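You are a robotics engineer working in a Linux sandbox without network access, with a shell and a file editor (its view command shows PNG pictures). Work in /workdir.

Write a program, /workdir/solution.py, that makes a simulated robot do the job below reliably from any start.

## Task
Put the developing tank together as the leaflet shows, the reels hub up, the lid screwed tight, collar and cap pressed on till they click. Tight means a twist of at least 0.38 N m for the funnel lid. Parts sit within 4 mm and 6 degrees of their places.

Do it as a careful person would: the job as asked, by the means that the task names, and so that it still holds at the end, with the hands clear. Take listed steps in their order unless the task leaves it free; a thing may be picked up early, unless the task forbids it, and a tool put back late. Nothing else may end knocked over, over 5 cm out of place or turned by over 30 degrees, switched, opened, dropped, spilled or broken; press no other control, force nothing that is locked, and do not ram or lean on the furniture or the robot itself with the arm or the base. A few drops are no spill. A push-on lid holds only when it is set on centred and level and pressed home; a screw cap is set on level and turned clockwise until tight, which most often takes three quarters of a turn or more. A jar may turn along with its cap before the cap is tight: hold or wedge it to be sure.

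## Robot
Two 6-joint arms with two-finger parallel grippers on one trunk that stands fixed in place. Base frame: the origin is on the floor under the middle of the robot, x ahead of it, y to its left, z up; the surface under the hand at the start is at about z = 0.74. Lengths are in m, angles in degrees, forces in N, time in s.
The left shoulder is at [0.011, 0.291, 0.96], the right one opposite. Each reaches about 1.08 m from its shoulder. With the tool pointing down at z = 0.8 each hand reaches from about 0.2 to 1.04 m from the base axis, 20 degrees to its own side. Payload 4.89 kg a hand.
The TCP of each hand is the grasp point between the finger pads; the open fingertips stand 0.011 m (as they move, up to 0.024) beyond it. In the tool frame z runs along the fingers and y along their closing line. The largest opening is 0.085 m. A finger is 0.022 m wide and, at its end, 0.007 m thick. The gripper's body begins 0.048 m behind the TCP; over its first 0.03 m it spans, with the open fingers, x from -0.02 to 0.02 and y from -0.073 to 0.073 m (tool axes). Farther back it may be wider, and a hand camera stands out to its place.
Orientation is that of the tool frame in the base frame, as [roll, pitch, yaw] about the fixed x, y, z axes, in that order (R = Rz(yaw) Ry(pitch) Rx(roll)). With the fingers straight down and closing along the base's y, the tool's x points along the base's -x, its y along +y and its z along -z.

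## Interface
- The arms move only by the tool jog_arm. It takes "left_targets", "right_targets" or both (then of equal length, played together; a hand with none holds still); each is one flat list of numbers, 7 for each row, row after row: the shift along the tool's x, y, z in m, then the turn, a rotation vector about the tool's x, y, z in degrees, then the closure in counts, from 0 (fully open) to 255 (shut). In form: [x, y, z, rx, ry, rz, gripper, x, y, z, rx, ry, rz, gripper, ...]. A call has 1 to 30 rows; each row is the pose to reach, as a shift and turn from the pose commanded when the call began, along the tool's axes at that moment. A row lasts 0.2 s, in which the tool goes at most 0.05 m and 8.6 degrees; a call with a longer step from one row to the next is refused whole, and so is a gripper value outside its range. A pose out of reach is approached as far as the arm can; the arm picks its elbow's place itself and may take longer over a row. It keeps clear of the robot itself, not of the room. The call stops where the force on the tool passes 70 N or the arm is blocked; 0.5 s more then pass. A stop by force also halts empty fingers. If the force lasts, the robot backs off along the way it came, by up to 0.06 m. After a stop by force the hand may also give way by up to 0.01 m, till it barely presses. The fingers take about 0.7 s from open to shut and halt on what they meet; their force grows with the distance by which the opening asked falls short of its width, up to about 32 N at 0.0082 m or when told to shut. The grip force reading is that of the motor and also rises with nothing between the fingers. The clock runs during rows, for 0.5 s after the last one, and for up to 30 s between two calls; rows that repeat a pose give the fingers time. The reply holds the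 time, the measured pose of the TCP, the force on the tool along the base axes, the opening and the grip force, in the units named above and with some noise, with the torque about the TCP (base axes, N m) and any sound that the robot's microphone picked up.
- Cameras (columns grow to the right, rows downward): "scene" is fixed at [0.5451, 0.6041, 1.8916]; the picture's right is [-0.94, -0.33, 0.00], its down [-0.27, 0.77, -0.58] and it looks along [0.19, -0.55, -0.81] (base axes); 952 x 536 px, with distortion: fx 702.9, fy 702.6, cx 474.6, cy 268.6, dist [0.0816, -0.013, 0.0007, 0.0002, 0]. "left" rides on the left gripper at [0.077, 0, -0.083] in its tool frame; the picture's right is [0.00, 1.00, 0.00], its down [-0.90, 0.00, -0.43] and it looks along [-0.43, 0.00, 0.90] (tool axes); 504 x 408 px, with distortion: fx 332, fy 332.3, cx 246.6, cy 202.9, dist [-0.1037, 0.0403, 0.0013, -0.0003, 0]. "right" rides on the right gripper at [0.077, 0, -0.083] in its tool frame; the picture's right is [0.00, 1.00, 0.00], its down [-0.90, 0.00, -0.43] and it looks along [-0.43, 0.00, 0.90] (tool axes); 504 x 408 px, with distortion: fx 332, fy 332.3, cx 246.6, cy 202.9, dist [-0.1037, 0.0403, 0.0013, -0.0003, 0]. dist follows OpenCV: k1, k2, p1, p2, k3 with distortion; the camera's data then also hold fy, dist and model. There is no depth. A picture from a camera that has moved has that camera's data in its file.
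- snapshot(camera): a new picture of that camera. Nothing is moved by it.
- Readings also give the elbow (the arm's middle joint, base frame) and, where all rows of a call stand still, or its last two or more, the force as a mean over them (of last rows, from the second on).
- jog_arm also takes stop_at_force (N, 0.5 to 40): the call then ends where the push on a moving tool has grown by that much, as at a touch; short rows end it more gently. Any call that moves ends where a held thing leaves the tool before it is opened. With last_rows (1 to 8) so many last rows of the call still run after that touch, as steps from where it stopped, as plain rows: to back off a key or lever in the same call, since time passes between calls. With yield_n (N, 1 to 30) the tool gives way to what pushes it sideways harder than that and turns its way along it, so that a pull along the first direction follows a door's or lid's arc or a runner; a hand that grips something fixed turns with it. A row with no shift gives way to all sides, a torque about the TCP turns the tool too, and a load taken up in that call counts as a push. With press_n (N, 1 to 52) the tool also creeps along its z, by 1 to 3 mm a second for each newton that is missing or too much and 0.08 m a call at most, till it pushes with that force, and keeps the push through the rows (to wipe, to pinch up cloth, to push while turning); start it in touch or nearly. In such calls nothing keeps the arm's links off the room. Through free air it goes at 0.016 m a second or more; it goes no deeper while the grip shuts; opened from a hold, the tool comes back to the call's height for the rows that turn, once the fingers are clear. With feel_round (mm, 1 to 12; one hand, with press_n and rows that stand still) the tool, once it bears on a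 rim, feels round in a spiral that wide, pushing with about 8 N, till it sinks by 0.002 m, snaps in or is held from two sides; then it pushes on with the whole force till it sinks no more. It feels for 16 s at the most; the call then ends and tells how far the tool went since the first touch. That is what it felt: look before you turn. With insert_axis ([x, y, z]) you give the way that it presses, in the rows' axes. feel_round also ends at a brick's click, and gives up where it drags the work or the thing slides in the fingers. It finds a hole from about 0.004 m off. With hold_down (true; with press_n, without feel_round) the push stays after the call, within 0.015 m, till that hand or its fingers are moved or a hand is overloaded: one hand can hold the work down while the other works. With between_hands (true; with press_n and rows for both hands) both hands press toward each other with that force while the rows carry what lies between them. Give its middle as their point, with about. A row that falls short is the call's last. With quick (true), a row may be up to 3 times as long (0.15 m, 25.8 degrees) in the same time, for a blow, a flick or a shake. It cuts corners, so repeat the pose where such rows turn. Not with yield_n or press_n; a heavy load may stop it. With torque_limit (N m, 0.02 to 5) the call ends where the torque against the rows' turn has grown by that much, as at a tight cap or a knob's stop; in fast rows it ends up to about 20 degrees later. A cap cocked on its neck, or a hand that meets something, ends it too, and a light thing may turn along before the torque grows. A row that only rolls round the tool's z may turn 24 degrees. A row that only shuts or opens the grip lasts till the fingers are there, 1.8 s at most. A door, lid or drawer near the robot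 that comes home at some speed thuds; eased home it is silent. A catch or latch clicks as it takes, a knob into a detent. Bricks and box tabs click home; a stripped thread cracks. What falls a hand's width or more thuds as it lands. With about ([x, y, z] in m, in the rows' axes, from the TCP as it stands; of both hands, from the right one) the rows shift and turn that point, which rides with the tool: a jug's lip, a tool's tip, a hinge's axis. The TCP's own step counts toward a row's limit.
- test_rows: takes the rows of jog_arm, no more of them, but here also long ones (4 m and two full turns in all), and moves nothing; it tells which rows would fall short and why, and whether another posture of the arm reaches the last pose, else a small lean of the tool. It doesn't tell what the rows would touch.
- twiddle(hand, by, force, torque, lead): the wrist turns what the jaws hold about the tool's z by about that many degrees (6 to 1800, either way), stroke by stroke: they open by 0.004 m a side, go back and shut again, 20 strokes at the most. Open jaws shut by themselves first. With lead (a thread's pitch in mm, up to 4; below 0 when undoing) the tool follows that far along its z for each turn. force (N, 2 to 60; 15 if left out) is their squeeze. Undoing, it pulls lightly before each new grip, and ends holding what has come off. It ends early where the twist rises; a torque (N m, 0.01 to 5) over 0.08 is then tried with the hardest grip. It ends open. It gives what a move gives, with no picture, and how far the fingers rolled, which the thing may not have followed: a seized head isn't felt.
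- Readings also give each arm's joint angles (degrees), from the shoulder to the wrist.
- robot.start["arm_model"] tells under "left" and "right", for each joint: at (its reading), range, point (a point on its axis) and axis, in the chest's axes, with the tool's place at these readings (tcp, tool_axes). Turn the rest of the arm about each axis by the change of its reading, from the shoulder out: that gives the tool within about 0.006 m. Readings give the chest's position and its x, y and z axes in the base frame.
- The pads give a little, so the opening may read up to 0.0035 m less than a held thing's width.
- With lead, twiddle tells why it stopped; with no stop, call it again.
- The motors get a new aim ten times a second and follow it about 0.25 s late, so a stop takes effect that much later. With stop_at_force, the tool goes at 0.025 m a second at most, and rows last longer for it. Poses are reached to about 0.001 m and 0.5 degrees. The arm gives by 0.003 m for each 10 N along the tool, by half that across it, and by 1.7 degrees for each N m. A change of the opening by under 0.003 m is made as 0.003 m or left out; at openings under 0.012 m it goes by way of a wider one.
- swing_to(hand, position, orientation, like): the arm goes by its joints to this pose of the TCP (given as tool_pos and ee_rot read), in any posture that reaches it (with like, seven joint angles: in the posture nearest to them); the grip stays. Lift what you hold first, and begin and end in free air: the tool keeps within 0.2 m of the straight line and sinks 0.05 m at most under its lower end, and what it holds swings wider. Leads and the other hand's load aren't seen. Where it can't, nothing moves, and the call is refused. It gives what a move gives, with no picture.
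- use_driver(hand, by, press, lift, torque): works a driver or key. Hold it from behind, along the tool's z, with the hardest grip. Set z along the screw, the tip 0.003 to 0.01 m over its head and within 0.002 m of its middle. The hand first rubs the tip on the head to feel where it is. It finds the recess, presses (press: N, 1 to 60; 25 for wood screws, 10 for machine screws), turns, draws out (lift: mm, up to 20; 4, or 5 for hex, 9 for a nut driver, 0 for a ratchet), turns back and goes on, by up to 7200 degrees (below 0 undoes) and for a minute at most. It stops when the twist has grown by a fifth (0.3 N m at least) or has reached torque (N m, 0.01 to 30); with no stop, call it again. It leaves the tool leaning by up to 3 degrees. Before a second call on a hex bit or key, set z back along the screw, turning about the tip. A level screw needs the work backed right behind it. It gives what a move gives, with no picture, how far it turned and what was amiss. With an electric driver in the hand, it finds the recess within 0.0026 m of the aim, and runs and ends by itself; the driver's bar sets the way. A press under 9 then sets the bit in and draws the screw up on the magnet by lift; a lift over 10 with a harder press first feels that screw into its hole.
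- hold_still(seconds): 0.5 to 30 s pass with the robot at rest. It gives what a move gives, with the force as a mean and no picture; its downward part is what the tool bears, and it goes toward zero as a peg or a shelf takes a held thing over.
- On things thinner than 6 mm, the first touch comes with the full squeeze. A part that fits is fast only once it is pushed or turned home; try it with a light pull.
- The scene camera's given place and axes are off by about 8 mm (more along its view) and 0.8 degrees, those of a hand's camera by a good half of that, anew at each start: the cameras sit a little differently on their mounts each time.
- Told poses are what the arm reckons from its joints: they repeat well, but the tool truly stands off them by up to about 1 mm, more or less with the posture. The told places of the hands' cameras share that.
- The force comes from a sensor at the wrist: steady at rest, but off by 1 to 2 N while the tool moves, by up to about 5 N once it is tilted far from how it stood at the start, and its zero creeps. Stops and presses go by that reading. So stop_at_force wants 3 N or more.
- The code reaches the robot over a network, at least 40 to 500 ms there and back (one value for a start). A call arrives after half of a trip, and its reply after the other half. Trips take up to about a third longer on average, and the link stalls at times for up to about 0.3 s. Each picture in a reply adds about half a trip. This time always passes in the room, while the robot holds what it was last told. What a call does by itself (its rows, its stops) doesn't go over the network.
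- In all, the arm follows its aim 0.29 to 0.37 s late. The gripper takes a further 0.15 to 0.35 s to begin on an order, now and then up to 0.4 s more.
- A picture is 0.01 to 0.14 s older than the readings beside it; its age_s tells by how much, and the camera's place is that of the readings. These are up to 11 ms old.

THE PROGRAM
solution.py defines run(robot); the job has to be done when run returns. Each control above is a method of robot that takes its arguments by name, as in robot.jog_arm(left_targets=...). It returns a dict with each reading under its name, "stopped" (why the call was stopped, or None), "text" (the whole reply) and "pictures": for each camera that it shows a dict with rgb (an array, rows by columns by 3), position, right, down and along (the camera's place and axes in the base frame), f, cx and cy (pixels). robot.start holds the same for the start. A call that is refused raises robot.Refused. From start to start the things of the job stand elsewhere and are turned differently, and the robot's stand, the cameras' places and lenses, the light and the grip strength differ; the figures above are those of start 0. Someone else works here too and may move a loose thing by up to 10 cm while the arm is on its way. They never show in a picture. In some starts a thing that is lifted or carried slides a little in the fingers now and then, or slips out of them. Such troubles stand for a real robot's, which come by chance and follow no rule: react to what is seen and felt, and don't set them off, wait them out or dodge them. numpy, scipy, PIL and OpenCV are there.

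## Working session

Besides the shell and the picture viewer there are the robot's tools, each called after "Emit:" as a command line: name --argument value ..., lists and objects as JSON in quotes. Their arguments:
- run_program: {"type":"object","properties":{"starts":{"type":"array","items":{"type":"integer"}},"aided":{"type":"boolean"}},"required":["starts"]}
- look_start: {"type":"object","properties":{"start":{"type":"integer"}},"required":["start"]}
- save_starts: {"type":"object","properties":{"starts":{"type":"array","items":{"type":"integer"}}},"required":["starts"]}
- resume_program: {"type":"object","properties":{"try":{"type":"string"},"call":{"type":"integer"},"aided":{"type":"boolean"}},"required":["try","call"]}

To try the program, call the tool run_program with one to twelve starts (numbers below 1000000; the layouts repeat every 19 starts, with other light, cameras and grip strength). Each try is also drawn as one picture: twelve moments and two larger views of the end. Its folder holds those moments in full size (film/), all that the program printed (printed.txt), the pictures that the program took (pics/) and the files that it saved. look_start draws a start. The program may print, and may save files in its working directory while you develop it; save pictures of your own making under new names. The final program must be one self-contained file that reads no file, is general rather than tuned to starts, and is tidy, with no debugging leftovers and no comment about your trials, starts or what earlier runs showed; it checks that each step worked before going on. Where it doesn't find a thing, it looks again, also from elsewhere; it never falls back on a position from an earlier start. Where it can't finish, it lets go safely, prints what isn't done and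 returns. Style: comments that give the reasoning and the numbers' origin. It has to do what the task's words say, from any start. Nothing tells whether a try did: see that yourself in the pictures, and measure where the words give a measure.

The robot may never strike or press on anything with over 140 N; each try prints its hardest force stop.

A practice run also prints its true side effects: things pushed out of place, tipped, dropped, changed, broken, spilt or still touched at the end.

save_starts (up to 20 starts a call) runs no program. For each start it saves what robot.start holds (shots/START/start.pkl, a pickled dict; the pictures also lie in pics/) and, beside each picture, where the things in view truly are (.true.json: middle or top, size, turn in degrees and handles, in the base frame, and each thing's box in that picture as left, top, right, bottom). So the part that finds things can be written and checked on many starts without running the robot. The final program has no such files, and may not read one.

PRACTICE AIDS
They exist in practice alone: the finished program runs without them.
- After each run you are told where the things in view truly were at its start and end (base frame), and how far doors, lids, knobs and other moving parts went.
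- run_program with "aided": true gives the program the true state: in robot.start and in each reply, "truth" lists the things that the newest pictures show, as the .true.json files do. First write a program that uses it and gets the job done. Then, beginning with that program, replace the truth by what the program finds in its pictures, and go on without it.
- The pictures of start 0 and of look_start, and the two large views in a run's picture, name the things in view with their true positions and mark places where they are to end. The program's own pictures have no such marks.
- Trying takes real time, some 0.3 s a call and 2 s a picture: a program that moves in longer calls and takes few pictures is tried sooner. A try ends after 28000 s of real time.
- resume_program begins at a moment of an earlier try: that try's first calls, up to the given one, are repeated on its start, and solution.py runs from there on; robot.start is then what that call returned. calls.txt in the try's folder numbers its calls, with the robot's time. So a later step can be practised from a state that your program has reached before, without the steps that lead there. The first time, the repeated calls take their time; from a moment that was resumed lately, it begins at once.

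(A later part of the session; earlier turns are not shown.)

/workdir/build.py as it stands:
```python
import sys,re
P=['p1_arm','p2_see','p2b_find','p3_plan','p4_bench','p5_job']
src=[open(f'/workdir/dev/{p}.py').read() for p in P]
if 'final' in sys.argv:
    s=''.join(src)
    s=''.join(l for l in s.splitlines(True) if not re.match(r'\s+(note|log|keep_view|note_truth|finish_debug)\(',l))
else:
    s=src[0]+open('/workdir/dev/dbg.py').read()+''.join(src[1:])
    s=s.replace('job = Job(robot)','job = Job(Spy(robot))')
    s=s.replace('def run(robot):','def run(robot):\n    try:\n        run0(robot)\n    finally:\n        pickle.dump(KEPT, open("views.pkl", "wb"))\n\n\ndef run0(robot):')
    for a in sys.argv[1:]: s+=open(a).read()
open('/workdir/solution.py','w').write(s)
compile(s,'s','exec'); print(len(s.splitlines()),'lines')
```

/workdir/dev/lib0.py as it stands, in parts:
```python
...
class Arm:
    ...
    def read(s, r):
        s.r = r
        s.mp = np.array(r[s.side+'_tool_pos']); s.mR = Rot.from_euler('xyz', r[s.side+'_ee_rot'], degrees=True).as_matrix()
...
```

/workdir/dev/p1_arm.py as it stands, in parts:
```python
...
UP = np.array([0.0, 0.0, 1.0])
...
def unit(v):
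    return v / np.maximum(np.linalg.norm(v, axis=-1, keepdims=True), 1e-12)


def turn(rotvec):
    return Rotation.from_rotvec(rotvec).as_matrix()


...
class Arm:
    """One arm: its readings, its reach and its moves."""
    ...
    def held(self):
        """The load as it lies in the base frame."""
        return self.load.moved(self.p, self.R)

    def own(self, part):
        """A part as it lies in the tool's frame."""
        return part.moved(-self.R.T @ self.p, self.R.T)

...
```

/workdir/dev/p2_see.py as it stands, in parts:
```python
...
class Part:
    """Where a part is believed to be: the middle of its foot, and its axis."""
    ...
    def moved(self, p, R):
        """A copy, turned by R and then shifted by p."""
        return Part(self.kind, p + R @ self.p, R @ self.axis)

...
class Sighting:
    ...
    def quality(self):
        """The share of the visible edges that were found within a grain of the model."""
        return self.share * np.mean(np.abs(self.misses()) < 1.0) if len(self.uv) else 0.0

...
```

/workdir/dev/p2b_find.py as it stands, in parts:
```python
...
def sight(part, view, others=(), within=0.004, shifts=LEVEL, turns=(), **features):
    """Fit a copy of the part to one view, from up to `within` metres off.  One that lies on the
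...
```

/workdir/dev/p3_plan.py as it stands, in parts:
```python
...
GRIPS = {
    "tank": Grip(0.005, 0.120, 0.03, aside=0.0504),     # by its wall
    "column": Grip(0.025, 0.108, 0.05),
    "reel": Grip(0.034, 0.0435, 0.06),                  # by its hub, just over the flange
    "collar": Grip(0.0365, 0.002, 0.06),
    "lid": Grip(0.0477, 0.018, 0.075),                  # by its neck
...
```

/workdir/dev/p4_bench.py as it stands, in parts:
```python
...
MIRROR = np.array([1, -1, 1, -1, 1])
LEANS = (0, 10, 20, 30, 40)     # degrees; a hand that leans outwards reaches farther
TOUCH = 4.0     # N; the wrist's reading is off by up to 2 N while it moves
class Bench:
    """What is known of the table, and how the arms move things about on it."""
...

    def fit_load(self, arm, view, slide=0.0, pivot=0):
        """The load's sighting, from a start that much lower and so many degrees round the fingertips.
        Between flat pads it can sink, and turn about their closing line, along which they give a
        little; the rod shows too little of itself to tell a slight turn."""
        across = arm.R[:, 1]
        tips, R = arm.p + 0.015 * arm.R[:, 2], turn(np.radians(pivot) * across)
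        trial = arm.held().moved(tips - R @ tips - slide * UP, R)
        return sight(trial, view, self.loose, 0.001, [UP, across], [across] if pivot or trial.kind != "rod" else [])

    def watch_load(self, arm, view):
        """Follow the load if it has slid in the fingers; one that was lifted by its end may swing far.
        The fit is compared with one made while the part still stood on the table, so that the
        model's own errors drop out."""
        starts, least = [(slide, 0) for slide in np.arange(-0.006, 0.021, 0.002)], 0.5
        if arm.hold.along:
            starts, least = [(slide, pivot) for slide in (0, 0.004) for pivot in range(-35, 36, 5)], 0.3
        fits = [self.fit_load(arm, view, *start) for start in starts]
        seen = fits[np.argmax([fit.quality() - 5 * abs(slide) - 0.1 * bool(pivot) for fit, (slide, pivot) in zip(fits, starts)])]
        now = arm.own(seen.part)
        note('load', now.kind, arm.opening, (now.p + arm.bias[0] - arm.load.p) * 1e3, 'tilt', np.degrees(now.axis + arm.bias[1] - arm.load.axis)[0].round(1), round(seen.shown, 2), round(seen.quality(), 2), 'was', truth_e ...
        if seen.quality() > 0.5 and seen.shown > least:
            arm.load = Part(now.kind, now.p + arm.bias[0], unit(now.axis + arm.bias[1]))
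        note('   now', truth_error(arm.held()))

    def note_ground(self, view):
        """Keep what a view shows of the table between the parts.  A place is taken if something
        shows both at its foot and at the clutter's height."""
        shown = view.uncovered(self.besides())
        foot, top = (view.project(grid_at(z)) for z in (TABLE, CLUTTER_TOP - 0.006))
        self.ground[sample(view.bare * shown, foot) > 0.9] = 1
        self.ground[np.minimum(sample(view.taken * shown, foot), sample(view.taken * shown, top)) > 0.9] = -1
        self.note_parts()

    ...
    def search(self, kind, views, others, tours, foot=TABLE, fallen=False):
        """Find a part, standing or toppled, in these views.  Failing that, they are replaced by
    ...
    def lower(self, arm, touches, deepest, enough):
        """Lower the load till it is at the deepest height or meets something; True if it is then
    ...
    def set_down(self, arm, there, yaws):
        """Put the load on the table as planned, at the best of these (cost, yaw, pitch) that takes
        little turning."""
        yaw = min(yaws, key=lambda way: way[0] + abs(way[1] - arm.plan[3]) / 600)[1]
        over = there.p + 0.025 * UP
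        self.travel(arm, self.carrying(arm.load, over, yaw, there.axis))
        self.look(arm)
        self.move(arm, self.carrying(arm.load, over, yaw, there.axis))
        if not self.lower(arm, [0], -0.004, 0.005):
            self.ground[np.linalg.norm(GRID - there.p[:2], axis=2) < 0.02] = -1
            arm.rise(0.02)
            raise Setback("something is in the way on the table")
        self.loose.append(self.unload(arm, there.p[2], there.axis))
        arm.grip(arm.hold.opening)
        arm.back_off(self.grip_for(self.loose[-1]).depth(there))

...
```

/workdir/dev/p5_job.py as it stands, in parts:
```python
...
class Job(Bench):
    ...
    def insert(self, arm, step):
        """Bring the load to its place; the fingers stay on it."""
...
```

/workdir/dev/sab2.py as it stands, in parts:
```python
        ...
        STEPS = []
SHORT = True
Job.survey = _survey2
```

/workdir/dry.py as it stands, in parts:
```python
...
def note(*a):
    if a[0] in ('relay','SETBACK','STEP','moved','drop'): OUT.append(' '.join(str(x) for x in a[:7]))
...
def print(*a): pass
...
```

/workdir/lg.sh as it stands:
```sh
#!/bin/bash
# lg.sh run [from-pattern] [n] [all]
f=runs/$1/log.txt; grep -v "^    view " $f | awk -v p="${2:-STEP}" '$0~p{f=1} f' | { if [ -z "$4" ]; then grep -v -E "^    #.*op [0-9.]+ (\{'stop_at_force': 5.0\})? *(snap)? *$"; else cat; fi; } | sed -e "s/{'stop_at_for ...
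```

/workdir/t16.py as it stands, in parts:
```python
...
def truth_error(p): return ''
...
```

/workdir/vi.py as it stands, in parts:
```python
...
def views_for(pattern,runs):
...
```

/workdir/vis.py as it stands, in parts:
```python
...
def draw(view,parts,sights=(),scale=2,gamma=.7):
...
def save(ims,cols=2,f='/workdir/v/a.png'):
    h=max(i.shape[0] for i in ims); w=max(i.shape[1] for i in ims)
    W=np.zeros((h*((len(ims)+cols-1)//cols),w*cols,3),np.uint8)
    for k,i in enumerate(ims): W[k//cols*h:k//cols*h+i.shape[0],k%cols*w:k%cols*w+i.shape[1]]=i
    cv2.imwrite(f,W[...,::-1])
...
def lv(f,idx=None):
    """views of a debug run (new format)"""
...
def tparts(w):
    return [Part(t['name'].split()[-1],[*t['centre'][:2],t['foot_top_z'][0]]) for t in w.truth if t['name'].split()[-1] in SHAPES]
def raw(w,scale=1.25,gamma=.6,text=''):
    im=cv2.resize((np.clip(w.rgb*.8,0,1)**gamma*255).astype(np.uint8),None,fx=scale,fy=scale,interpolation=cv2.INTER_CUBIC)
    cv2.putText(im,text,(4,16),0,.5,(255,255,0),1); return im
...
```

```bash
cd /workdir && ./lg.sh 031_start63 "STEP rod" 300 | grep -A40 "relay rod right.* 45 \|relay rod right.* -45 \|relay rod left" | head -50; grep -h "^load rod\|^   now" runs/0[23]*/log.txt | grep -A1 "^load rod.*tilt [78][0-9]$" | grep -v "^--" | paste - - | awk '{$1=$1};1' | cut -c1-170 | awk 'NR%3==0' | head -30
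```

```text
relay rod left 45.05477723865679 -45 40 [0.67 0.29 0.74] [0. 0. 1.]
 MOVED rod [0.693, 0.313, 0.749] tilt 85 from [0.692, 0.313, 0.771]
spot rod [1.18 1.83 0. ] 1.0 0.85 ERR [ 0.76 1.26 -0.4 ] tilt 85
gripped rod 0.0188 [ 0.38 -0.94 0. ] 0.61 0.82 ERR [0.37 1.08 0.6 ] tilt 86
load rod 0.0188 [ 0.03 -0.08 -0.3 ] tilt 0.0 0.61 0.93 was ERR [0.21 0.8 1.11] tilt 1
 now ERR [-0.03 0.78 1.32] tilt 1
 #250 l 0.6533 0.2931 0.8120 -14.9 40.6 F [ 1.2 -1.4 1.2] T [0.12 0.11 0.1 ] op 0.0188 saf4.0 row 6 (left hand): touch 
lowered rod 0.002 0.005 [ 1.2 -1.4 1.2]
 MOVED rod [0.668, 0.288, 0.773] tilt 0 from [0.668, 0.288, 0.796]
spot rod [ 0.78 -0.3 0. ] 1.0 0.78 ERR [ 0.72 -0.26 -0.75] tilt 0
gripped rod 0.0188 [0.42 0.12 0. ] 0.6 0.73 ERR [ 1.13 -0.34 -0.75] tilt 0
load rod 0.0188 [ 0. 0.08 -0.07] tilt -0.0 0.59 0.93 was ERR [ 0.97 -0.03 -0.45] tilt 0
 now ERR [ 0.96 0.05 -0.38] tilt 0
spot lid [ 0.67 -0.02 0. ] 1.0 0.99 ERR [0.69 0.17 0.85] tilt 0
 #262 l 0.7385 -0.1163 0.9425 10.8 0.1 F [-0.3 0.6 0.5] T [-0.1 -0.06 0. ] op 0.0188 saf4.0 
lowered rod 0.1266 0.13 [-0.3 0.6 0.5]
inspect rod tank [-0.14 -0.03 0. ] 0.82 0.96
 truth [('tank', [0, 0], 0.74, 0), ('column', [1, 1], 0.744, 0), ('reel', [1, 1], 0.802, 0), ('reel', [1, 1], 0.748, 0), ('rod', [0, -1], 0.845, 0), ('collar', [1, 1], 0.856, 0), ('lid', [0, 0], 0.872
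 clarity rod 1.0
 offset [ 0.14 -0.45 105. ]
STEP cap
spot cap [0.07 0.73 0. ] 1.0 0.96 ERR [0.22 0.15 0.75] tilt 0
gripped cap 0.0557 [0.25 0.3 0. ] 0.64 0.78 ERR [0.41 0.51 0.75] tilt 0
load cap 0.0557 [ 0.28 0. -0.77] tilt -1.0 0.65 1.0 was ERR [ 0.39 0.62 -0.15] tilt 0
 now ERR [0.34 0.51 0.61] tilt 0
spot lid [-0.73 0.15 0. ] 0.82 0.9 ERR [-0.18 0.28 0.85] tilt 0
 #275 l 0.7375 -0.1155 0.9299 70.8 0.8 F [-0.1 0.8 1.4] T [-0.09 -0.02 0. ] op 0.0557 saf4.0 row 12 (left hand): touch 
lowered cap 0.1662 0.1685 [-0.1 0.8 1.4]
 #279 l 0.7368 -0.1155 0.9431 70.7 0.2 F [-2.8 2.5 35.3] T [ 0.03 0.32 -0.01] op 0.0291 {'press_n': 35} snap
pressed cap -0.0026 snap
 #281 l 0.7371 -0.1157 0.9440 70.7 0.3 F [-0.2 0.6 0.5] T [-0.08 -0.02 -0.01] op 0.0305 row 1 (left hand): the held thing left the tool snap
inspect cap tank [0.2 0.62 0. ] 0.44 0.94
 truth [('tank', [0, 0], 0.74, 0), ('column', [1, 1], 0.744, 0), ('reel', [1, 1], 0.802, 0), ('reel', [1, 1], 0.748, 0), ('rod', [0, -1], 0.845, 0), ('collar', [1, 1], 0.856, 0), ('lid', [0, 0], 0.872
 clarity cap 0.71
 offset [ 0.18 0.26 164. ]
load rod 0.0188 [-1.69 -0.54 -8.17] tilt 2.2 0.56 0.85 was ERR [ 0.14 -0.38 0.17] tilt 85 now ERR [0.51 0.73 4.34] tilt 85
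load rod 0.0188 [-0.05 -0.03 -0.07] tilt -0.0 0.58 0.83 was ERR [-2.05 -0.1 2.95] tilt 79 now ERR [-2.04 -0.13 3.04] tilt 79
load rod 0.0188 [-0. 0.01 0.1 ] tilt 0.0 0.58 0.86 was ERR [ 0.11 -1.1 3.41] tilt 78 now ERR [ 0.1 -1.07 3.32] tilt 78
load rod 0.0188 [-0.02 0.01 0.07] tilt 0.0 0.57 0.9 was ERR [-1.13 0.22 3.23] tilt 78 now ERR [-1.09 0.23 3.17] tilt 78
load rod 0.0188 [-0.04 0.01 -0. ] tilt 0.0 0.57 0.88 was ERR [-0.38 0.23 3.31] tilt 78 now ERR [-0.35 0.25 3.32] tilt 78
load rod 0.0188 [-0.04 0. 0. ] tilt 0.0 0.57 0.89 was ERR [-0.04 -0.04 3.75] tilt 78 now ERR [-0.01 -0.04 3.76] tilt 78
load rod 0.0188 [-0.01 0. 0.09] tilt 0.0 0.57 0.93 was ERR [-0.53 -0.12 2.63] tilt 78 now ERR [-0.51 -0.09 2.55] tilt 78
load rod 0.0188 [-0. 0.05 0.11] tilt 0.0 0.57 0.91 was ERR [-0.83 -0.37 2.71] tilt 79 now ERR [-0.84 -0.31 2.61] tilt 79
```

```bash
cd /workdir && cat vi.py vis.py; grep -n "view" runs/031_start63/log.txt | awk -F'#' '$2>150 && $2<162'
```

```text
import re,glob,sys
def views_for(pattern,runs):
    out=[]
    for d in sorted(glob.glob(f'/workdir/runs/{runs}')):
        last=None
        for l in open(d+'/log.txt'):
            if l.startswith('    view'): last=int(l.split()[1])
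            elif re.search(pattern,l): out.append((d.split('/')[-1],last,l.strip()))
    return out
import pickle, json, numpy as np, cv2
exec(open('/workdir/dev/p1_arm.py').read()); exec(open('/workdir/dev/p2_see.py').read())
exec(open('/workdir/dev/p2b_find.py').read())
np.set_printoptions(precision=4,suppress=True,linewidth=200)
def truthparts(s):
    t={}
    for c in ('scene','left','right'):
        for x in json.load(open(f'/workdir/shots/{s%19}/pics/000_{c}.true.json'))['things']: t[(x['name'],tuple(x['centre']))]=x
    return [Part(x['name'].split()[-1],[*x['centre'][:2],TABLE]) for x in t.values() if x['name'].split()[-1] in SHAPES and 'leaflet' not in x['name']]
def draw(view,parts,sights=(),scale=2,gamma=.7):
    im=(np.clip(view.rgb*.8,0,1)**gamma*255).astype(np.uint8); im=np.where(view.free[...,None]>0,im,im//2+np.array([0,0,90],np.uint8))
    im=cv2.resize(im,None,fx=scale,fy=scale,interpolation=cv2.INTER_CUBIC)
    for p in parts:
        e=Edges(p,view,[o for o in parts if o is not p])
        for u in e.uv: cv2.circle(im,tuple(np.clip(np.round((u+.5)*scale-.5),-9999,9999).astype(int)),1,(0,255,0),-1)
    for s in sights:
        if s.view is view:
            for u in s.uv: cv2.circle(im,tuple(np.round((u+.5)*scale-.5).astype(int)),1,(255,0,255),-1)
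    return im
def save(ims,cols=2,f='/workdir/v/a.png'):
    h=max(i.shape[0] for i in ims); w=max(i.shape[1] for i in ims)
    W=np.zeros((h*((len(ims)+cols-1)//cols),w*cols,3),np.uint8)
    for k,i in enumerate(ims): W[k//cols*h:k//cols*h+i.shape[0],k%cols*w:k%cols*w+i.shape[1]]=i
    cv2.imwrite(f,W[...,::-1])
class FakeRobot: pass
def loadviews(f):
    st=int(f.split('start')[1].split('/')[0]); rb=FakeRobot(); rb.start=pickle.load(open(f'/workdir/shots/{st%19}/start.pkl','rb'))
    arms={k:Arm(rb,k) for k in ('left','right')}
    vs=[]
    for v in pickle.load(open(f,'rb')):
        a=arms[v['side']]; a.p,a.R,a.opening=v['p'],v['R'],v['opening']
        w=View(v['pic'],a); w.side=v['side']; w.truth=v.get('truth'); w.pic=v['pic']; vs.append(w)
    return vs,{k:a.mount for k,a in arms.items()}
def lv(f,idx=None):
    """views of a debug run (new format)"""
    class A: pass
    out=[]
    for i,v in enumerate(pickle.load(open(f if f.endswith('pkl') else f'/workdir/runs/{f}/views.pkl','rb'))):
        if idx is not None and i not in idx: out.append(None); continue
        a=A(); a.mount,a.opening,a.p,a.R,a.camera_at,a.camera_axes=v['mount'],v['opening'],v['p'],v['R'],v['at'],v['axes']
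        w=View(v['pic'],a); w.truth=v['truth']; w.pic=v['pic']; w.call=v['call']; w.load=v['load'] and Part(*v['load']).moved(a.p,a.R); out.append(w)
    return out
def tparts(w):
    return [Part(t['name'].split()[-1],[*t['centre'][:2],t['foot_top_z'][0]]) for t in w.truth if t['name'].split()[-1] in SHAPES]
def raw(w,scale=1.25,gamma=.6,text=''):
    im=cv2.resize((np.clip(w.rgb*.8,0,1)**gamma*255).astype(np.uint8),None,fx=scale,fy=scale,interpolation=cv2.INTER_CUBIC)
    cv2.putText(im,text,(4,16),0,.5,(255,255,0),1); return im
if __name__=="__main__" and "vis.py" in __import__("sys").argv[0]:
    import sys
    idx=[int(a) for a in sys.argv[2].split(',')]; V=lv(sys.argv[1],idx); sc=float(sys.argv[3]) if len(sys.argv)>3 else 1.25
    save([raw(V[i],sc,text=f'{i} #{V[i].call}') for i in idx],cols=int(sys.argv[4]) if len(sys.argv)>4 else 3)
235:    view 40 #153
241:    view 41 #157
248:    view 42 #160
```

```bash
cd /workdir && cat > t35.py <<'EOF'
from vis import *
V=lv('031_start63',[40,41,42])
ims=[]
for i in (40,41,42):
    w=V[i]; ims.append(raw(w,2)[200:800,250:750])
    ims.append(draw(w,[w.load or V[41].load.moved(-V[41].tool_R.T@V[41].tool_p,V[41].tool_R.T).moved(w.tool_p,w.tool_R)])[200:800,250:750])
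save(ims[:4],cols=4)
EOF
python3 t35.py
```

```text
(no output)
```

View /workdir/v/a.png

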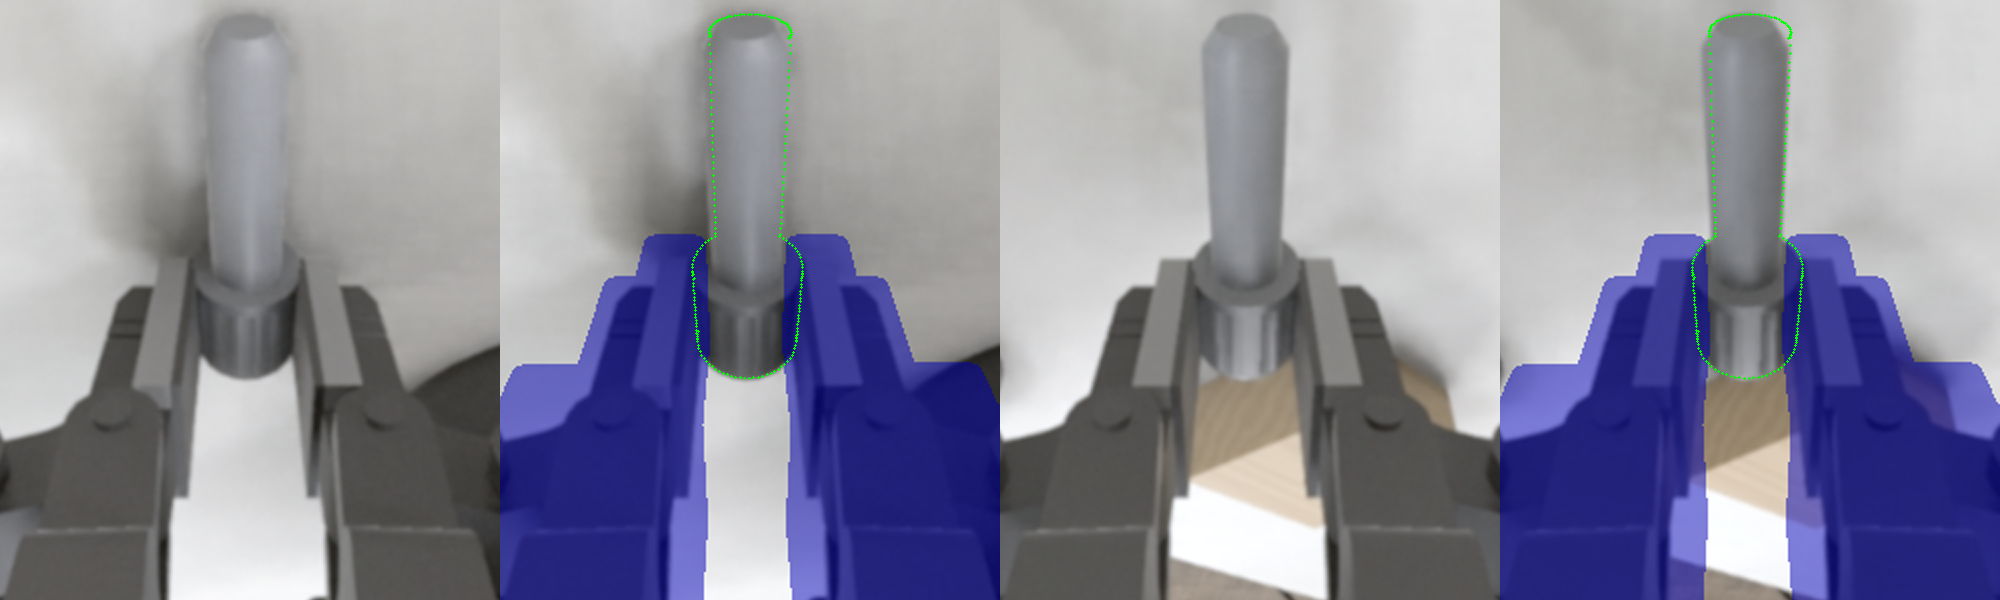

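```bash
cd /workdir && cat > /tmp/e.py <<'EOF'
import sys; sys.path.insert(0,'/workdir'); from ed import *
sub('p4',"- 0.1 * bool(pivot)","- 0.2 * bool(pivot)")
sub('p4',"if not self.lower(arm, [0], -0.004, 0.005):","if not self.lower(arm, [0], -0.004, 0.011):     # the lowest part is 12 mm high")
sub('p4',"LEANS = (0, 10, 20, 30, 40)     # degrees;","LEANS = (0, 10, 20, 30, 40, 50, 60)     # degrees;")
EOF
python3 /tmp/e.py; cat t31.py slips.py; python3 t31.py | tail -70
```

```text
import glob,re,collections
C=collections.defaultdict(list)
for f in sorted(glob.glob('runs/0[12]*_start*/log.txt')):
    L=[l for l in open(f) if not l.startswith('    view')]
    for i,l in enumerate(L):
        if l.startswith('SAB'):
            k=l.split()[1]; h=eval(re.search(r'hand (\[.*?\])',l).group(1))[2]; res=eval(l.split('->')[1])
            if not res: continue
            r=max(res,key=lambda r:(r[2]>5,r[1][0])); tilt,foot=r[2],r[1][0]
        elif l.startswith('SETBACK') and 'slipped' in l and not L[i-2].startswith('SAB') and not L[i-1].startswith('SAB'):
            k=l.split()[2]; h=float(L[i-1].split()[4]); mv=next((x for x in L[i+1:i+12] if 'MOVED '+k in x),None)
            tilt=int(mv.split('tilt ')[1].split()[0]) if mv else 0; foot=eval(re.search(r'(\[.*?\])',mv).group(1))[2] if mv else .74
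            foot=.02 if foot<.5 else .74
        else: continue
        h-= .74+dict(column=.13,reel=.066,collar=.024,lid=.04,rod=.074,cap=.023,tank=.144)[k]
        st='floor' if foot<.5 else 'up' if tilt<6 else 'inv' if tilt>150 else 'side' if 80<tilt<100 else 'askew%d@%.3f'%(tilt,foot)
        C[k,'low' if h<.06 else 'mid' if h<.13 else 'high'].append(st)
for k in sorted(C): print(k,dict(collections.Counter(C[k])))
import glob,re,sys
for d in sorted(glob.glob(f'runs/{sys.argv[1]}_start*')):
    L=[l for l in open(d+'/log.txt') if not l.startswith('    view')]
    for i,l in enumerate(L):
        if 'SETBACK' in l and 'slipped' in l:
            a=L[i-1].split(); nxt=next((x for x in L[i+1:] if x.startswith(('refound','   clarity','STEP','SETBACK'))),'')
            mv=next((x for x in L[i+1:i+9] if 'MOVED '+l.split()[2] in x),'')
            print(d[5:],l.split()[2],' '.join(a[2:5]),re.search(r'row \d+',L[i-1]) and re.search(r'row \d+',L[i-1]).group(),'saf' if 'stop_at' in L[i-1] else '','->',mv.split(' from')[0].split(' ',4)[-1].strip()[:40],nxt.strip()[:14])Traceback (most recent call last):
  File "/workdir/t31.py", line 7, in <module>
    k=l.split()[1]; h=eval(re.search(r'hand (\[.*?\])',l).group(1))[2]; res=eval(l.split('->')[1])
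                           ^^^^^^^^^^^^^^^^^^^^^^^^^^^^^^^^^^^^
AttributeError: 'NoneType' object has no attribute 'group'
```

```bash
cd /workdir && sed -i "s/runs\/0\[12\]\*_start/runs\/0[1-9]*_start/; s/if l.startswith('SAB'):/if l.startswith('SAB') and 'hand' in l:/" t31.py && python3 t31.py; python3 slips.py "0[23][01468]"
```

```text
('cap', 'high') {'up': 5, 'inv': 1}
('cap', 'low') {'up': 1}
('collar', 'high') {'side': 2, 'up': 2}
('collar', 'low') {'up': 2}
('collar', 'mid') {'up': 2}
('column', 'high') {'side': 4, 'up': 2, 'floor': 2}
('column', 'low') {'side': 2, 'up': 2}
('column', 'mid') {'side': 3, 'up': 1}
('lid', 'high') {'up': 7}
('lid', 'low') {'up': 3}
('reel', 'high') {'up': 12, 'inv': 1}
('reel', 'low') {'up': 3}
('reel', 'mid') {'up': 2}
('rod', 'high') {'side': 7, 'up': 1}
('rod', 'low') {'side': 1, 'up': 2}
('rod', 'mid') {'up': 1}
('tank', 'low') {'up': 1}
('tank', 'mid') {'side': 1}
021_start1 column 0.8807 -0.2274 0.9367 None  ->  refound column
021_start3 column 0.9375 -0.0606 0.9555 None  ->  refound column
021_start3 column 0.7633 0.1439 0.9069 row 4  -> [0.723, 0.107, 0.76] tilt 97 refound column
021_start3 reel 0.8013 0.0300 0.9964 None  ->  refound reel [
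021_start3 reel 0.7166 0.1439 0.8695 None  ->  refound reel [
021_start3 reel 0.7440 0.1688 0.8284 row 1  -> [0.744, 0.182, 0.767] tilt 0 refound reel [
021_start3 collar 0.7957 -0.1059 0.9206 None saf ->  clarity collar
021_start3 lid 0.9109 -0.3579 0.9312 None  ->  refound lid [2
021_start3 rod 0.7964 -0.1146 1.0028 None  ->  clarity rod 0.
021_start3 rod 0.9175 -0.3958 1.0691 row 1  -> [0.885, -0.423, 0.749] tilt 85 refound rod [-
024_start24 rod 0.7391 -0.0649 1.0344 row 18  -> [0.664, -0.134, 0.749] tilt 85 refound rod [-
024_start25 column 0.7337 -0.1154 0.9137 row 5 saf ->  clarity column
024_start25 rod 0.7869 -0.1940 1.0342 row 12  -> [0.795, -0.184, 0.749] tilt 85 
024_start28 column 0.7467 0.1152 1.0608 row 10  -> [0.408, 0.016, 0.02] tilt 97 
024_start29 reel 0.8991 0.2382 0.9126 row 3  ->  refound reel [
024_start29 lid 0.7949 0.2768 0.9688 None  -> [0.834, 0.118, 0.762] tilt 0 clarity lid 0.
026_start34 column 0.7608 0.1700 1.0303 row 4  ->  clarity column
026_start36 lid 0.8440 0.1294 0.9692 row 8  -> [0.87, 0.087, 0.762] tilt 0 refound lid [ 
026_start36 cap 0.8214 0.0120 0.7905 None  -> [0.82, 0.002, 0.748] tilt 0 refound cap [-
026_start38 collar 0.7154 0.0279 0.8897 row 4  ->  refound collar
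026_start38 cap 0.6949 -0.0639 0.9433 row 5  -> [0.701, -0.039, 0.748] tilt 0 refound cap [ 
026_start39 column 0.7727 -0.3608 1.0617 row 12  -> [-0.287, 0.005, 0.02] tilt 97 
026_start40 tank 0.8481 0.5643 0.9114 row 3  -> [0.851, 0.509, 0.813] tilt 0 refound tank [
026_start40 lid 0.7887 0.2523 0.8066 row 15  -> [0.79, 0.252, 0.762] tilt 0 refound lid [0
026_start40 cap 0.8182 0.4239 0.9822 row 23  -> [0.826, 0.403, 0.748] tilt 0 clarity cap 0.
026_start42 lid 0.8210 0.2621 0.9689 row 13  -> [0.806, 0.234, 0.762] tilt 0 clarity lid 0.
026_start42 cap 0.8473 0.2038 0.9815 row 15  -> [0.834, 0.166, 0.748] tilt 0 refound cap [-
028_start34 rod 0.7555 -0.1268 0.8406 row 7  -> [0.832, -0.183, 0.773] tilt 0 refound rod [ 
028_start36 column 0.8836 0.2522 0.9072 row 5 saf ->  clarity column
028_start36 collar 0.9334 0.3623 0.7929 row 13  -> [0.965, 0.367, 0.746] tilt 0 refound collar
028_start37 collar 0.7250 -0.1002 0.9511 row 6  ->  refound collar
028_start37 cap 0.8583 -0.0954 0.9820 row 8  -> [0.898, -0.152, 0.748] tilt 0 refound cap [ 
028_start39 reel 0.7831 0.0660 0.9952 row 9  -> [0.768, 0.085, 0.767] tilt 0 refound reel [
028_start39 reel 0.7690 0.0852 0.9694 row 5  -> [0.751, 0.066, 0.767] tilt 0 refound reel [
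028_start39 rod 0.8636 -0.1445 1.0345 row 11  -> [0.884, -0.168, 0.749] tilt 85 refound rod [-
028_start39 rod 0.8690 -0.2115 0.8382 row 5  -> [0.887, -0.216, 0.773] tilt 0 refound rod [2
028_start44 collar 0.7849 -0.0359 0.9533 row 10  -> [0.86, 0.017, 0.758] tilt 90 clarity collar
028_start49 lid 0.7744 -0.0701 0.9516 row 5  -> [0.781, -0.072, 0.762] tilt 0 refound lid [ 
028_start49 cap 0.7781 -0.0269 0.9819 row 12  -> [0.813, -0.046, 0.748] tilt 180 refound cap [ 
031_start60 reel 0.8270 -0.0132 0.9954 row 7  -> [0.797, 0.001, 0.767] tilt 0 clarity reel -
031_start60 lid 0.7853 -0.2855 0.8300 row 5  -> [0.86, -0.327, 0.762] tilt 0 refound lid [ 
031_start63 rod 0.7709 -0.2247 0.9828 row 10  -> [0.829, -0.204, 0.749] tilt 85 refound rod [ 
031_start65 column 0.7084 -0.0559 0.9955 row 2 saf ->  clarity column
031_start65 reel 0.8877 0.2077 0.8282 row 6  -> [0.887, 0.326, 0.767] tilt 0 refound reel [
```

```bash
cd /workdir && grep -v "^    view" runs/029_start11/log.txt | awk '/SAB cap/{f=1} f' | grep -v -E "^    #.*op [0-9.]+ (\{'stop_at_force': 5.0\})? *(snap)? *$" | sed -e 's/  */ /g' | cut -c1-170 | awk '/SAB fetched/{g=1} g' | head -70
```

```text
SAB fetched ERR [0.77 0.55 0.28] tilt 180
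load collar 0.0377 [-0.04 -0. 0.04] tilt 0.2 0.72 0.99 was ERR [ 0.84 -0.38 -0.02] tilt 179
 now ERR [ 0.85 -0.38 -0.07] tilt 179
 #75 l 0.6676 -0.1085 0.7665 0.1 -1.2 F [0.3 0.2 0.2] T [-0.05 0.02 0.01] op 0.0377 {'stop_at_force': 4.0} row 6 (left hand): touch 
lowered collar 0.0001 0.005 [0.3 0.2 0.2]
spot cap [ 0.2 -8.33 0. ] 1.0 0.16 ERR [ -4.21 -15.97 -19.25] tilt 90
refound cap [ 5.21 0.75 28. ] [-0.01 1. 0. ] ERR [0.75 1.86 0. ] tilt 90
SETBACK the cap wasn't seen where it had been
relay cap right 90.35106056232553 -45 45 [ 0.66 -0.2 0.74] [0. 0. 1.]
spot cap [ 0.35 -0.07 0. ] 1.0 0.9 ERR [1.13 1.79 0. ] tilt 90
gripped cap 0.0547 [ 0.18 -0.65 0. ] 0.62 0.69 ERR [0.67 1.14 0. ] tilt 90
 MOVED cap [0.655, -0.204, 0.772] tilt 179 from [0.698, -0.196, 0.748]
load cap 0.0547 [-0.07 0.26 -2.67] tilt 2.4 0.61 0.86 was ERR [0.44 0.14 1.45] tilt 179
 now ERR [ 0.79 -2.17 3.36] tilt 179
 #92 r 0.6572 -0.2074 0.7685 104.9 41.9 F [ 1.1 -0.7 0.5] T [0.17 0.1 0.13] op 0.0547 {'stop_at_force': 4.0} row 4 (right hand): touch 
lowered cap 0.004 0.005 [ 1.1 -0.7 0.5]
 MOVED cap [0.656, -0.203, 0.748] tilt 180 from [0.655, -0.204, 0.772]
SETBACK the cap lies upside down
relay cap right -15 -45 45.0 [ 0.67 -0.21 0.77] [ 0. 1. -0.]
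spot cap [-0.21 -0.49 0. ] 1.0 0.71 ERR [-0.46 0.28 -1.25] tilt 180
gripped cap 0.0559 [-0.46 -0.06 0. ] 0.75 0.73 ERR [ 0.09 0.26 -1.25] tilt 180
 MOVED cap [0.667, -0.204, 0.793] tilt 90 from [0.655, -0.204, 0.772]
load cap 0.0559 [-1.19 -0.24 0.12] tilt 4.8 0.72 0.67 was ERR [0.44 1.03 0.26] tilt 90
 now ERR [0.69 1.9 0.03] tilt 90
 #108 r 0.6674 -0.2238 0.7769 89.8 51.4 F [ 0.5 -1.5 -0.3] T [ 0.32 -0.01 0.07] op 0.0559 {'stop_at_force': 4.0} row 6 (right hand): touch 
lowered cap 0.0007 0.005 [ 0.5 -1.5 -0.3]
relay cap left 90.0 -45 45 [ 0.66 -0.2 0.74] [0. 0. 1.]
 MOVED cap [0.677, -0.17, 0.748] tilt 180 from [0.698, -0.196, 0.748]
spot cap [0. 0. 0.] 1.0 0.0 ERR [ -9.13 -32.94 20. ] tilt 180
refound cap [ 8.77 42.36 -28. ] [0. 0. 1.] ERR [-0.36 0.67 0.75] tilt 180
SETBACK the cap wasn't seen where it had been
SETBACK the cap lies upside down
relay cap right -45 -45 45.0 [ 0.67 -0.21 0.77] [ 0. 1. -0.]
spot cap [-0.53 0.84 0. ] 1.0 0.74 ERR [-0.41 0.19 -1.25] tilt 180
gripped cap 0.0552 [-0.25 -0.05 0. ] 0.75 0.76 ERR [ 0.07 -0.13 -1.25] tilt 180
load cap 0.0552 [-1.29 -0.18 0.21] tilt 4.8 0.71 0.7 was ERR [0.31 0.99 0.77] tilt 90
 now ERR [0.49 1.99 0.54] tilt 90
 #128 r 0.6673 -0.2236 0.7768 90.0 51.6 F [ 0.6 -1.6 0.4] T [ 0.23 -0.02 0.07] op 0.0552 {'stop_at_force': 4.0} row 6 (right hand): touch 
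lowered cap 0.0005 0.005 [ 0.6 -1.6 0.4]
relay cap left 90.0 -45 45 [ 0.66 -0.2 0.74] [0. 0. 1.]
 MOVED cap [0.637, -0.201, 0.768] tilt 90 from [0.655, -0.204, 0.772]
spot cap [-1.01 -6.76 0. ] 1.0 0.14 ERR [30.14 -8.33 0. ] tilt 90
refound cap [-30.47 17.25 0. ] [-0.04 -1. 0. ] ERR [-0.12 -1.8 0. ] tilt 90
SETBACK the cap wasn't seen where it had been
```

```bash
cd /workdir && cat > /tmp/e.py <<'EOF'
import sys; sys.path.insert(0,'/workdir'); from ed import *
cut('p4','    def fit_load(','    def note_ground(','''    def fit_load(self, arm, view, slide=0.0, pivot=0):
        """The load's sighting, from a start that much lower and so many degrees round the fingertips.
        Between flat pads it can sink, and turn about their closing line, along which they give a
        little.  Only the column is long enough to show a slight turn."""
        across = arm.R[:, 1]
        tips, R = arm.p + 0.015 * arm.R[:, 2], turn(np.radians(pivot) * across)
        trial = arm.held().moved(tips - R @ tips - slide * UP, R)
        return sight(trial, view, self.loose, 0.001, [UP, across], [across] if pivot or trial.kind == "column" else [])

    def watch_load(self, arm, view):
        """Follow the load if it has slid or turned in the fingers; one that was lifted by its end may
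        swing far.  A change is believed only if it fits clearly better.  The fit is compared with one
        made while the part still stood on the table, so that the model's own errors drop out."""
        swing, least = (35, 0.3) if arm.hold.along else (10, 0.5)
        starts = [(slide, 0) for slide in np.arange(-0.006, 0.021, 0.002)]
        starts += [(slide, pivot) for slide in (0, 0.004) for pivot in range(-swing, swing + 1, 5) if pivot]
        fits = [self.fit_load(arm, view, *start) for start in starts]
        seen = fits[np.argmax([fit.quality() - 5 * abs(slide) - 0.2 * bool(pivot) for fit, (slide, pivot) in zip(fits, starts)])]
        now = arm.own(seen.part)
        note('load', now.kind, arm.opening, (now.p + arm.bias[0] - arm.load.p) * 1e3, 'tilt', np.degrees(np.linalg.norm(now.axis + arm.bias[1] - arm.load.axis)).round(1), round(seen.shown, 2), round(seen.quality(), 2), 'was', truth_error(arm.held()))
        if seen.quality() > 0.5 and seen.shown > least:
            arm.load = Part(now.kind, now.p + arm.bias[0], unit(now.axis + arm.bias[1]))
        note('   now', truth_error(arm.held()))

''')
EOF
python3 /tmp/e.py; sed -i 's/^SHORT = True/SHORT = False/' dev/sab2.py; python3 build.py dev/sab2.py
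grep -h "^load" runs/0{24,26,28,30,31}*/log.txt | python3 -c "
import sys,re,collections,numpy as np
D=collections.defaultdict(list)
for l in sys.stdin:
    k=l.split()[1]; v=[float(x) for x in re.search(r'\[(.*?)\]',l).group(1).split()]; t=float(l.split('tilt ')[1].split()[0]); tt=l.strip().split()[-1]
    if np.linalg.norm(v)>2 or abs(t)>2: print(l.strip()[:150])
"
```

```text
1660 lines
load tank 0.0053 [ 0.41 -0.   12.21] tilt -0.2 0.24 0.59 was ERR [0.33 0.16 0.54] tilt 0
load collar 0.0375 [ 1.6   0.   -0.64] tilt -5.5 0.77 0.84 was ERR [-0.44  0.41  1.31] tilt 0
load column 0.0241 [-0.9  -0.    3.25] tilt 0.4 0.75 0.75 was ERR [-0.19 -0.27  2.6 ] tilt 0
load collar 0.0371 [-0.5   0.    0.37] tilt 2.3 0.7 0.99 was ERR [ 1.1  -0.03  0.1 ] tilt 0
load rod 0.0188 [ 1.79 -0.02 -1.99] tilt 0.4 0.54 0.88 was ERR [ 0.33 -0.99 -2.79] tilt 1
load tank 0.0055 [-2.01 -0.    0.46] tilt 0.8 0.19 0.38 was ERR [-0.49 -1.85 -0.13] tilt 0
load column 0.0245 [-8.02 -0.   -1.04] tilt 3.5 0.41 0.6 was ERR [ 0.32 -0.38 -0.65] tilt 0
load column 0.0245 [ 7.03 -0.01  6.24] tilt -3.2 0.76 0.59 was ERR [ 3.98 -0.56 -0.41] tilt 4
load rod 0.0187 [-0.   -0.    2.13] tilt -0.0 0.6 0.99 was ERR [-0.06 -0.44  2.85] tilt 0
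load tank 0.0052 [-0.3  -0.    6.71] tilt 0.1 0.23 0.56 was ERR [ 0.19 -0.97 -0.18] tilt 0
load lid 0.0476 [-1.01  0.04  6.73] tilt 1.3 0.75 0.85 was ERR [-0.71 -1.38  7.95] tilt 0
load column 0.024 [ 0.33 -0.01  6.53] tilt -0.1 0.73 0.37 was ERR [ 0.78 -0.7   6.4 ] tilt 0
load column 0.024 [-3.37  0.    8.21] tilt 1.5 0.23 0.94 was ERR [ 0.76 -1.01  6.3 ] tilt 0
load column 0.024 [ 0.25 -0.02  6.6 ] tilt -0.1 0.73 0.36 was ERR [ 0.3  -0.19  6.1 ] tilt 0
load column 0.024 [-2.82 -0.01  8.31] tilt 1.2 0.24 0.94 was ERR [ 0.92 -0.2   6.4 ] tilt 0
load column 0.024 [ 1.62 -0.01  2.37] tilt -0.7 0.73 0.38 was ERR [ 0.34 -0.9   6.4 ] tilt 0
load column 0.024 [-2.3  -0.01  8.32] tilt 1.0 0.23 0.94 was ERR [ 0.13 -1.    6.4 ] tilt 0
load column 0.024 [ 1.57 -0.01  2.6 ] tilt -0.7 0.73 0.38 was ERR [ 0.63 -1.    6.6 ] tilt 0
load column 0.024 [-2.3  -0.01  8.27] tilt 1.0 0.23 0.94 was ERR [ 0.73 -0.3   6.4 ] tilt 0
load column 0.024 [ 0.66 -0.01 11.06] tilt -0.3 0.74 0.43 was ERR [ 0.33 -1.1  11.2 ] tilt 0
load column 0.024 [-2.68 -0.01 12.85] tilt 1.2 0.25 0.89 was ERR [ 0.65 -0.2  11.  ] tilt 0
load column 0.024 [ 0.68 -0.01 11.06] tilt -0.3 0.74 0.42 was ERR [ 0.25 -0.4  11.4 ] tilt 0
load column 0.024 [-3.77 -0.01 12.73] tilt 1.7 0.24 0.92 was ERR [ 0.85 -0.7  11.1 ] tilt 0
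load column 0.024 [ 2.43 -0.01  2.63] tilt -1.1 0.73 0.39 was ERR [ 0.41 -0.98 10.6 ] tilt 0
load column 0.024 [-4.31  0.03 12.78] tilt 1.9 0.25 0.98 was ERR [ 0.9  -0.53 11.01] tilt 1
load column 0.024 [ 0.66 -0.06 11.1 ] tilt -0.3 0.74 0.41 was ERR [ 0.51 -0.55 10.9 ] tilt 0
load reel 0.0336 [-1.77 -0.   -1.72] tilt 2.0 0.59 0.73 was ERR [ 1.9  -0.22  0.3 ] tilt 1
load tank 0.0053 [ 1.19  0.01 14.37] tilt -0.5 0.2 0.93 was ERR [ 0.25 -0.76  1.13] tilt 0
load reel 0.0325 [ 0.21 -0.01  6.87] tilt -0.2 0.66 0.89 was ERR [ 0.09 -0.49  7.5 ] tilt 0
load collar 0.036 [-0.15  0.01 -2.5 ] tilt 0.7 0.68 0.98 was ERR [ 0.58  0.22 -2.3 ] tilt 0
load tank 0.0051 [ -1.41   0.03 -18.97] tilt 0.6 0.21 0.53 was ERR [ 0.97 -1.9   3.27] tilt 1
load column 0.025 [-0.55  0.    2.01] tilt 0.4 0.8 0.76 was ERR [ 0.87 -0.36 -0.9 ] tilt 0
load lid 0.0472 [-0.07  0.01  3.69] tilt 0.1 0.74 0.83 was ERR [ 0.57 -0.83  5.55] tilt 0
load tank 0.0048 [-1.44 -0.02  4.7 ] tilt 0.6 0.33 0.71 was ERR [ 0.51 -1.51  3.87] tilt 1
load column 0.024 [-8.14  0.    0.68] tilt 3.6 0.73 0.7 was ERR [-3.81  1.64 -0.  ] tilt 3
load lid 0.0473 [0.32 0.   6.36] tilt -0.5 0.75 0.8 was ERR [-0.09 -0.5   7.95] tilt 1
load lid 0.0477 [ 0.01 -0.03  4.78] tilt -0.0 0.76 0.79 was ERR [ 0.59 -0.73  5.45] tilt 0
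load tank 0.0051 [-0.44  3.91  5.99] tilt 0.2 0.18 0.67 was ERR [-0.73 -1.63 -0.26] tilt 0
load column 0.025 [-0.59 -0.04  2.12] tilt 0.3 0.77 0.77 was ERR [ 0.68  0.07 -0.9 ] tilt 0
load column 0.0244 [ 0.46  0.07 -1.99] tilt -0.2 0.75 0.77 was ERR [ 0.46 -0.03 -1.3 ] tilt 0
load column 0.0244 [11.99 -0.45 -2.95] tilt -5.2 0.36 0.72 was ERR [ 0.94  0.82 -1.18] tilt 0
load cap 0.0559 [ 0.87 -0.25 -1.76] tilt -4.1 0.31 1.0 was ERR [ 1.26 -0.48 -0.42] tilt 179
load cap 0.0559 [ 0.95 -0.14 -1.8 ] tilt -4.4 0.31 1.0 was ERR [ 1.01 -1.04  0.53] tilt 179
load cap 0.0559 [ 0.98 -0.14 -1.74] tilt -4.7 0.31 1.0 was ERR [ 0.48 -1.13  0.29] tilt 180
load cap 0.0559 [ 0.88  0.02 -1.41] tilt -4.4 0.31 1.0 was ERR [ 0.28 -1.19 -0.04] tilt 180
load cap 0.0559 [ 0.5  -0.08 -0.51] tilt -2.4 0.6 0.98 was ERR [ 0.37 -0.71  1.06] tilt 180
load cap 0.0547 [ 0.81  0.59 -2.3 ] tilt -3.7 0.6 0.8 was ERR [ 0.05 -2.28 -1.55] tilt 180
load cap 0.0547 [ 1.17  0.38 -2.42] tilt -5.5 0.29 1.0 was ERR [ 0.15 -1.64  0.51] tilt 176
load cap 0.0547 [ 1.17 -0.35 -2.35] tilt -5.5 0.29 1.0 was ERR [ 0.76 -0.79  0.8 ] tilt 176
load cap 0.0547 [ 1.22  0.39 -2.29] tilt -5.7 0.29 0.84 was ERR [ 1.13 -1.27  1.11] tilt 176
load cap 0.0547 [ 1.08  0.02 -1.98] tilt -5.0 0.29 1.0 was ERR [ 0.57 -1.38  1.57] tilt 176
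load cap 0.0547 [-1.19  0.28 -0.39] tilt 5.4 0.6 0.88 was ERR [ 1.28 -1.75 -0.95] tilt 180
load cap 0.0555 [-1.14  0.39 -0.45] tilt 5.1 0.62 0.88 was ERR [ 0.47 -1.85 -0.45] tilt 180
load cap 0.0555 [ 0.64 -0.21 -1.2 ] tilt -2.3 0.61 0.96 was ERR [-2.11  0.35 -0.52] tilt 175
load collar 0.0367 [ 1.1  -0.   -0.15] tilt -4.3 0.74 0.87 was ERR [-0.22 -0.73  1.11] tilt 0
load tank 0.0051 [ 0.67  0.09 -1.97] tilt -0.3 0.2 0.93 was ERR [ 0.38  0.16 -1.1 ] tilt 0
load tank 0.005 [-0.04 -0.08 12.9 ] tilt 0.0 0.25 0.71 was ERR [ 1.25 -0.58 -0.12] tilt 0
load lid 0.0477 [-0.01 -0.06 19.96] tilt 0.1 0.79 0.74 was ERR [ 0.38 -1.19 20.45] tilt 0
load rod 0.0189 [-0.   -0.12  2.44] tilt -0.0 0.6 0.97 was ERR [ 0.43 -1.76  3.25] tilt 1
load collar 0.0372 [-0.42  0.03  2.14] tilt -3.9 0.81 0.68 was ERR [-0.39 -0.6   0.84] tilt 0
load rod 0.0188 [-1.69 -0.54 -8.17] tilt 2.2 0.56 0.85 was ERR [ 0.14 -0.38  0.17] tilt 85
load rod 0.0188 [-0.64  0.16 -8.3 ] tilt 1.2 0.58 0.89 was ERR [-0.34  0.75 -0.38] tilt 85
```

```bash
cd /workdir && python3 - <<'EOF'
from vi import *
from vis import *
L=views_for(r'^load column 0.024 .* 0.7\d 0.[34]\d was','02[468]*')
print([(a,b) for a,b,c in L])
ims=[]
for run,i,l in L[:1]+L[4:5]:
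    V=lv(run,[i]); ims.append(draw(V[i],[V[i].load],scale=1.5))
save(ims,cols=2)
EOF
```

```text
[('026_start34', 12), ('026_start34', 14), ('026_start34', 16), ('026_start34', 18), ('026_start34', 20), ('026_start34', 22), ('026_start34', 24), ('026_start34', 26)]
```

View /workdir/v/a.png

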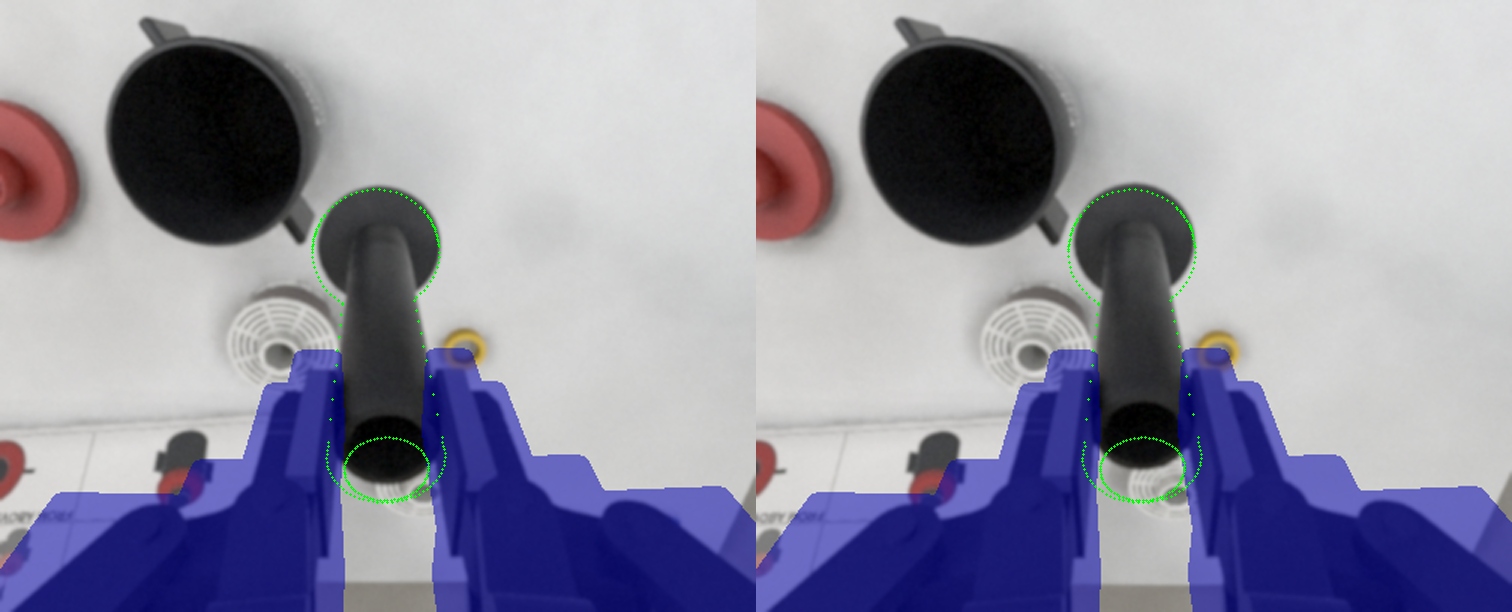

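```bash
cd /workdir && cat > /tmp/e.py <<'EOF'
import sys; sys.path.insert(0,'/workdir'); from ed import *
sub('p4',"np.arange(-0.006, 0.021, 0.002)","np.arange(-0.006, 0.025, 0.002)")
EOF
python3 /tmp/e.py; python3 build.py dev/sab2.py; cat > t36.py <<'EOF'
from vis import *
import types,time
exec(open('dev/p3_plan.py').read()); exec(open('dev/p4_bench.py').read())
def note(*a): print(*a)
def truth_error(p): return ''
np.set_printoptions(precision=2)
for i in (12,13,14,20,21):
    w=lv('026_start34',[i])[i]; a=Arm.__new__(Arm); a.p,a.R,a.opening=w.tool_p,w.tool_R,w.opening; a.load=a.own(w.load); a.hold=GRIPS['column']; a.bias=(np.zeros(3),)*2
    b=Bench.__new__(Bench); b.loose=[p for p in tparts(w) if p.kind!='column']; t=time.time(); b.watch_load(a,w); print(round(time.time()-t,2))
EOF
python3 t36.py | grep -v now
```

```text
1660 lines
load column 0.024 [0.56 1.21 5.16] tilt 0.2 0.75 0.69 was 
0.89
load column 0.024 [-3.79  0.31  6.54] tilt 1.7 0.24 1.0 was 
0.94
load column 0.024 [0.57 1.18 5.21] tilt 0.3 0.75 0.7 was 
1.02
load column 0.024 [0.77 1.   9.86] tilt 0.3 0.76 0.7 was 
1.15
load column 0.024 [-3.18  0.3  11.18] tilt 1.4 0.25 1.0 was 
0.9
```

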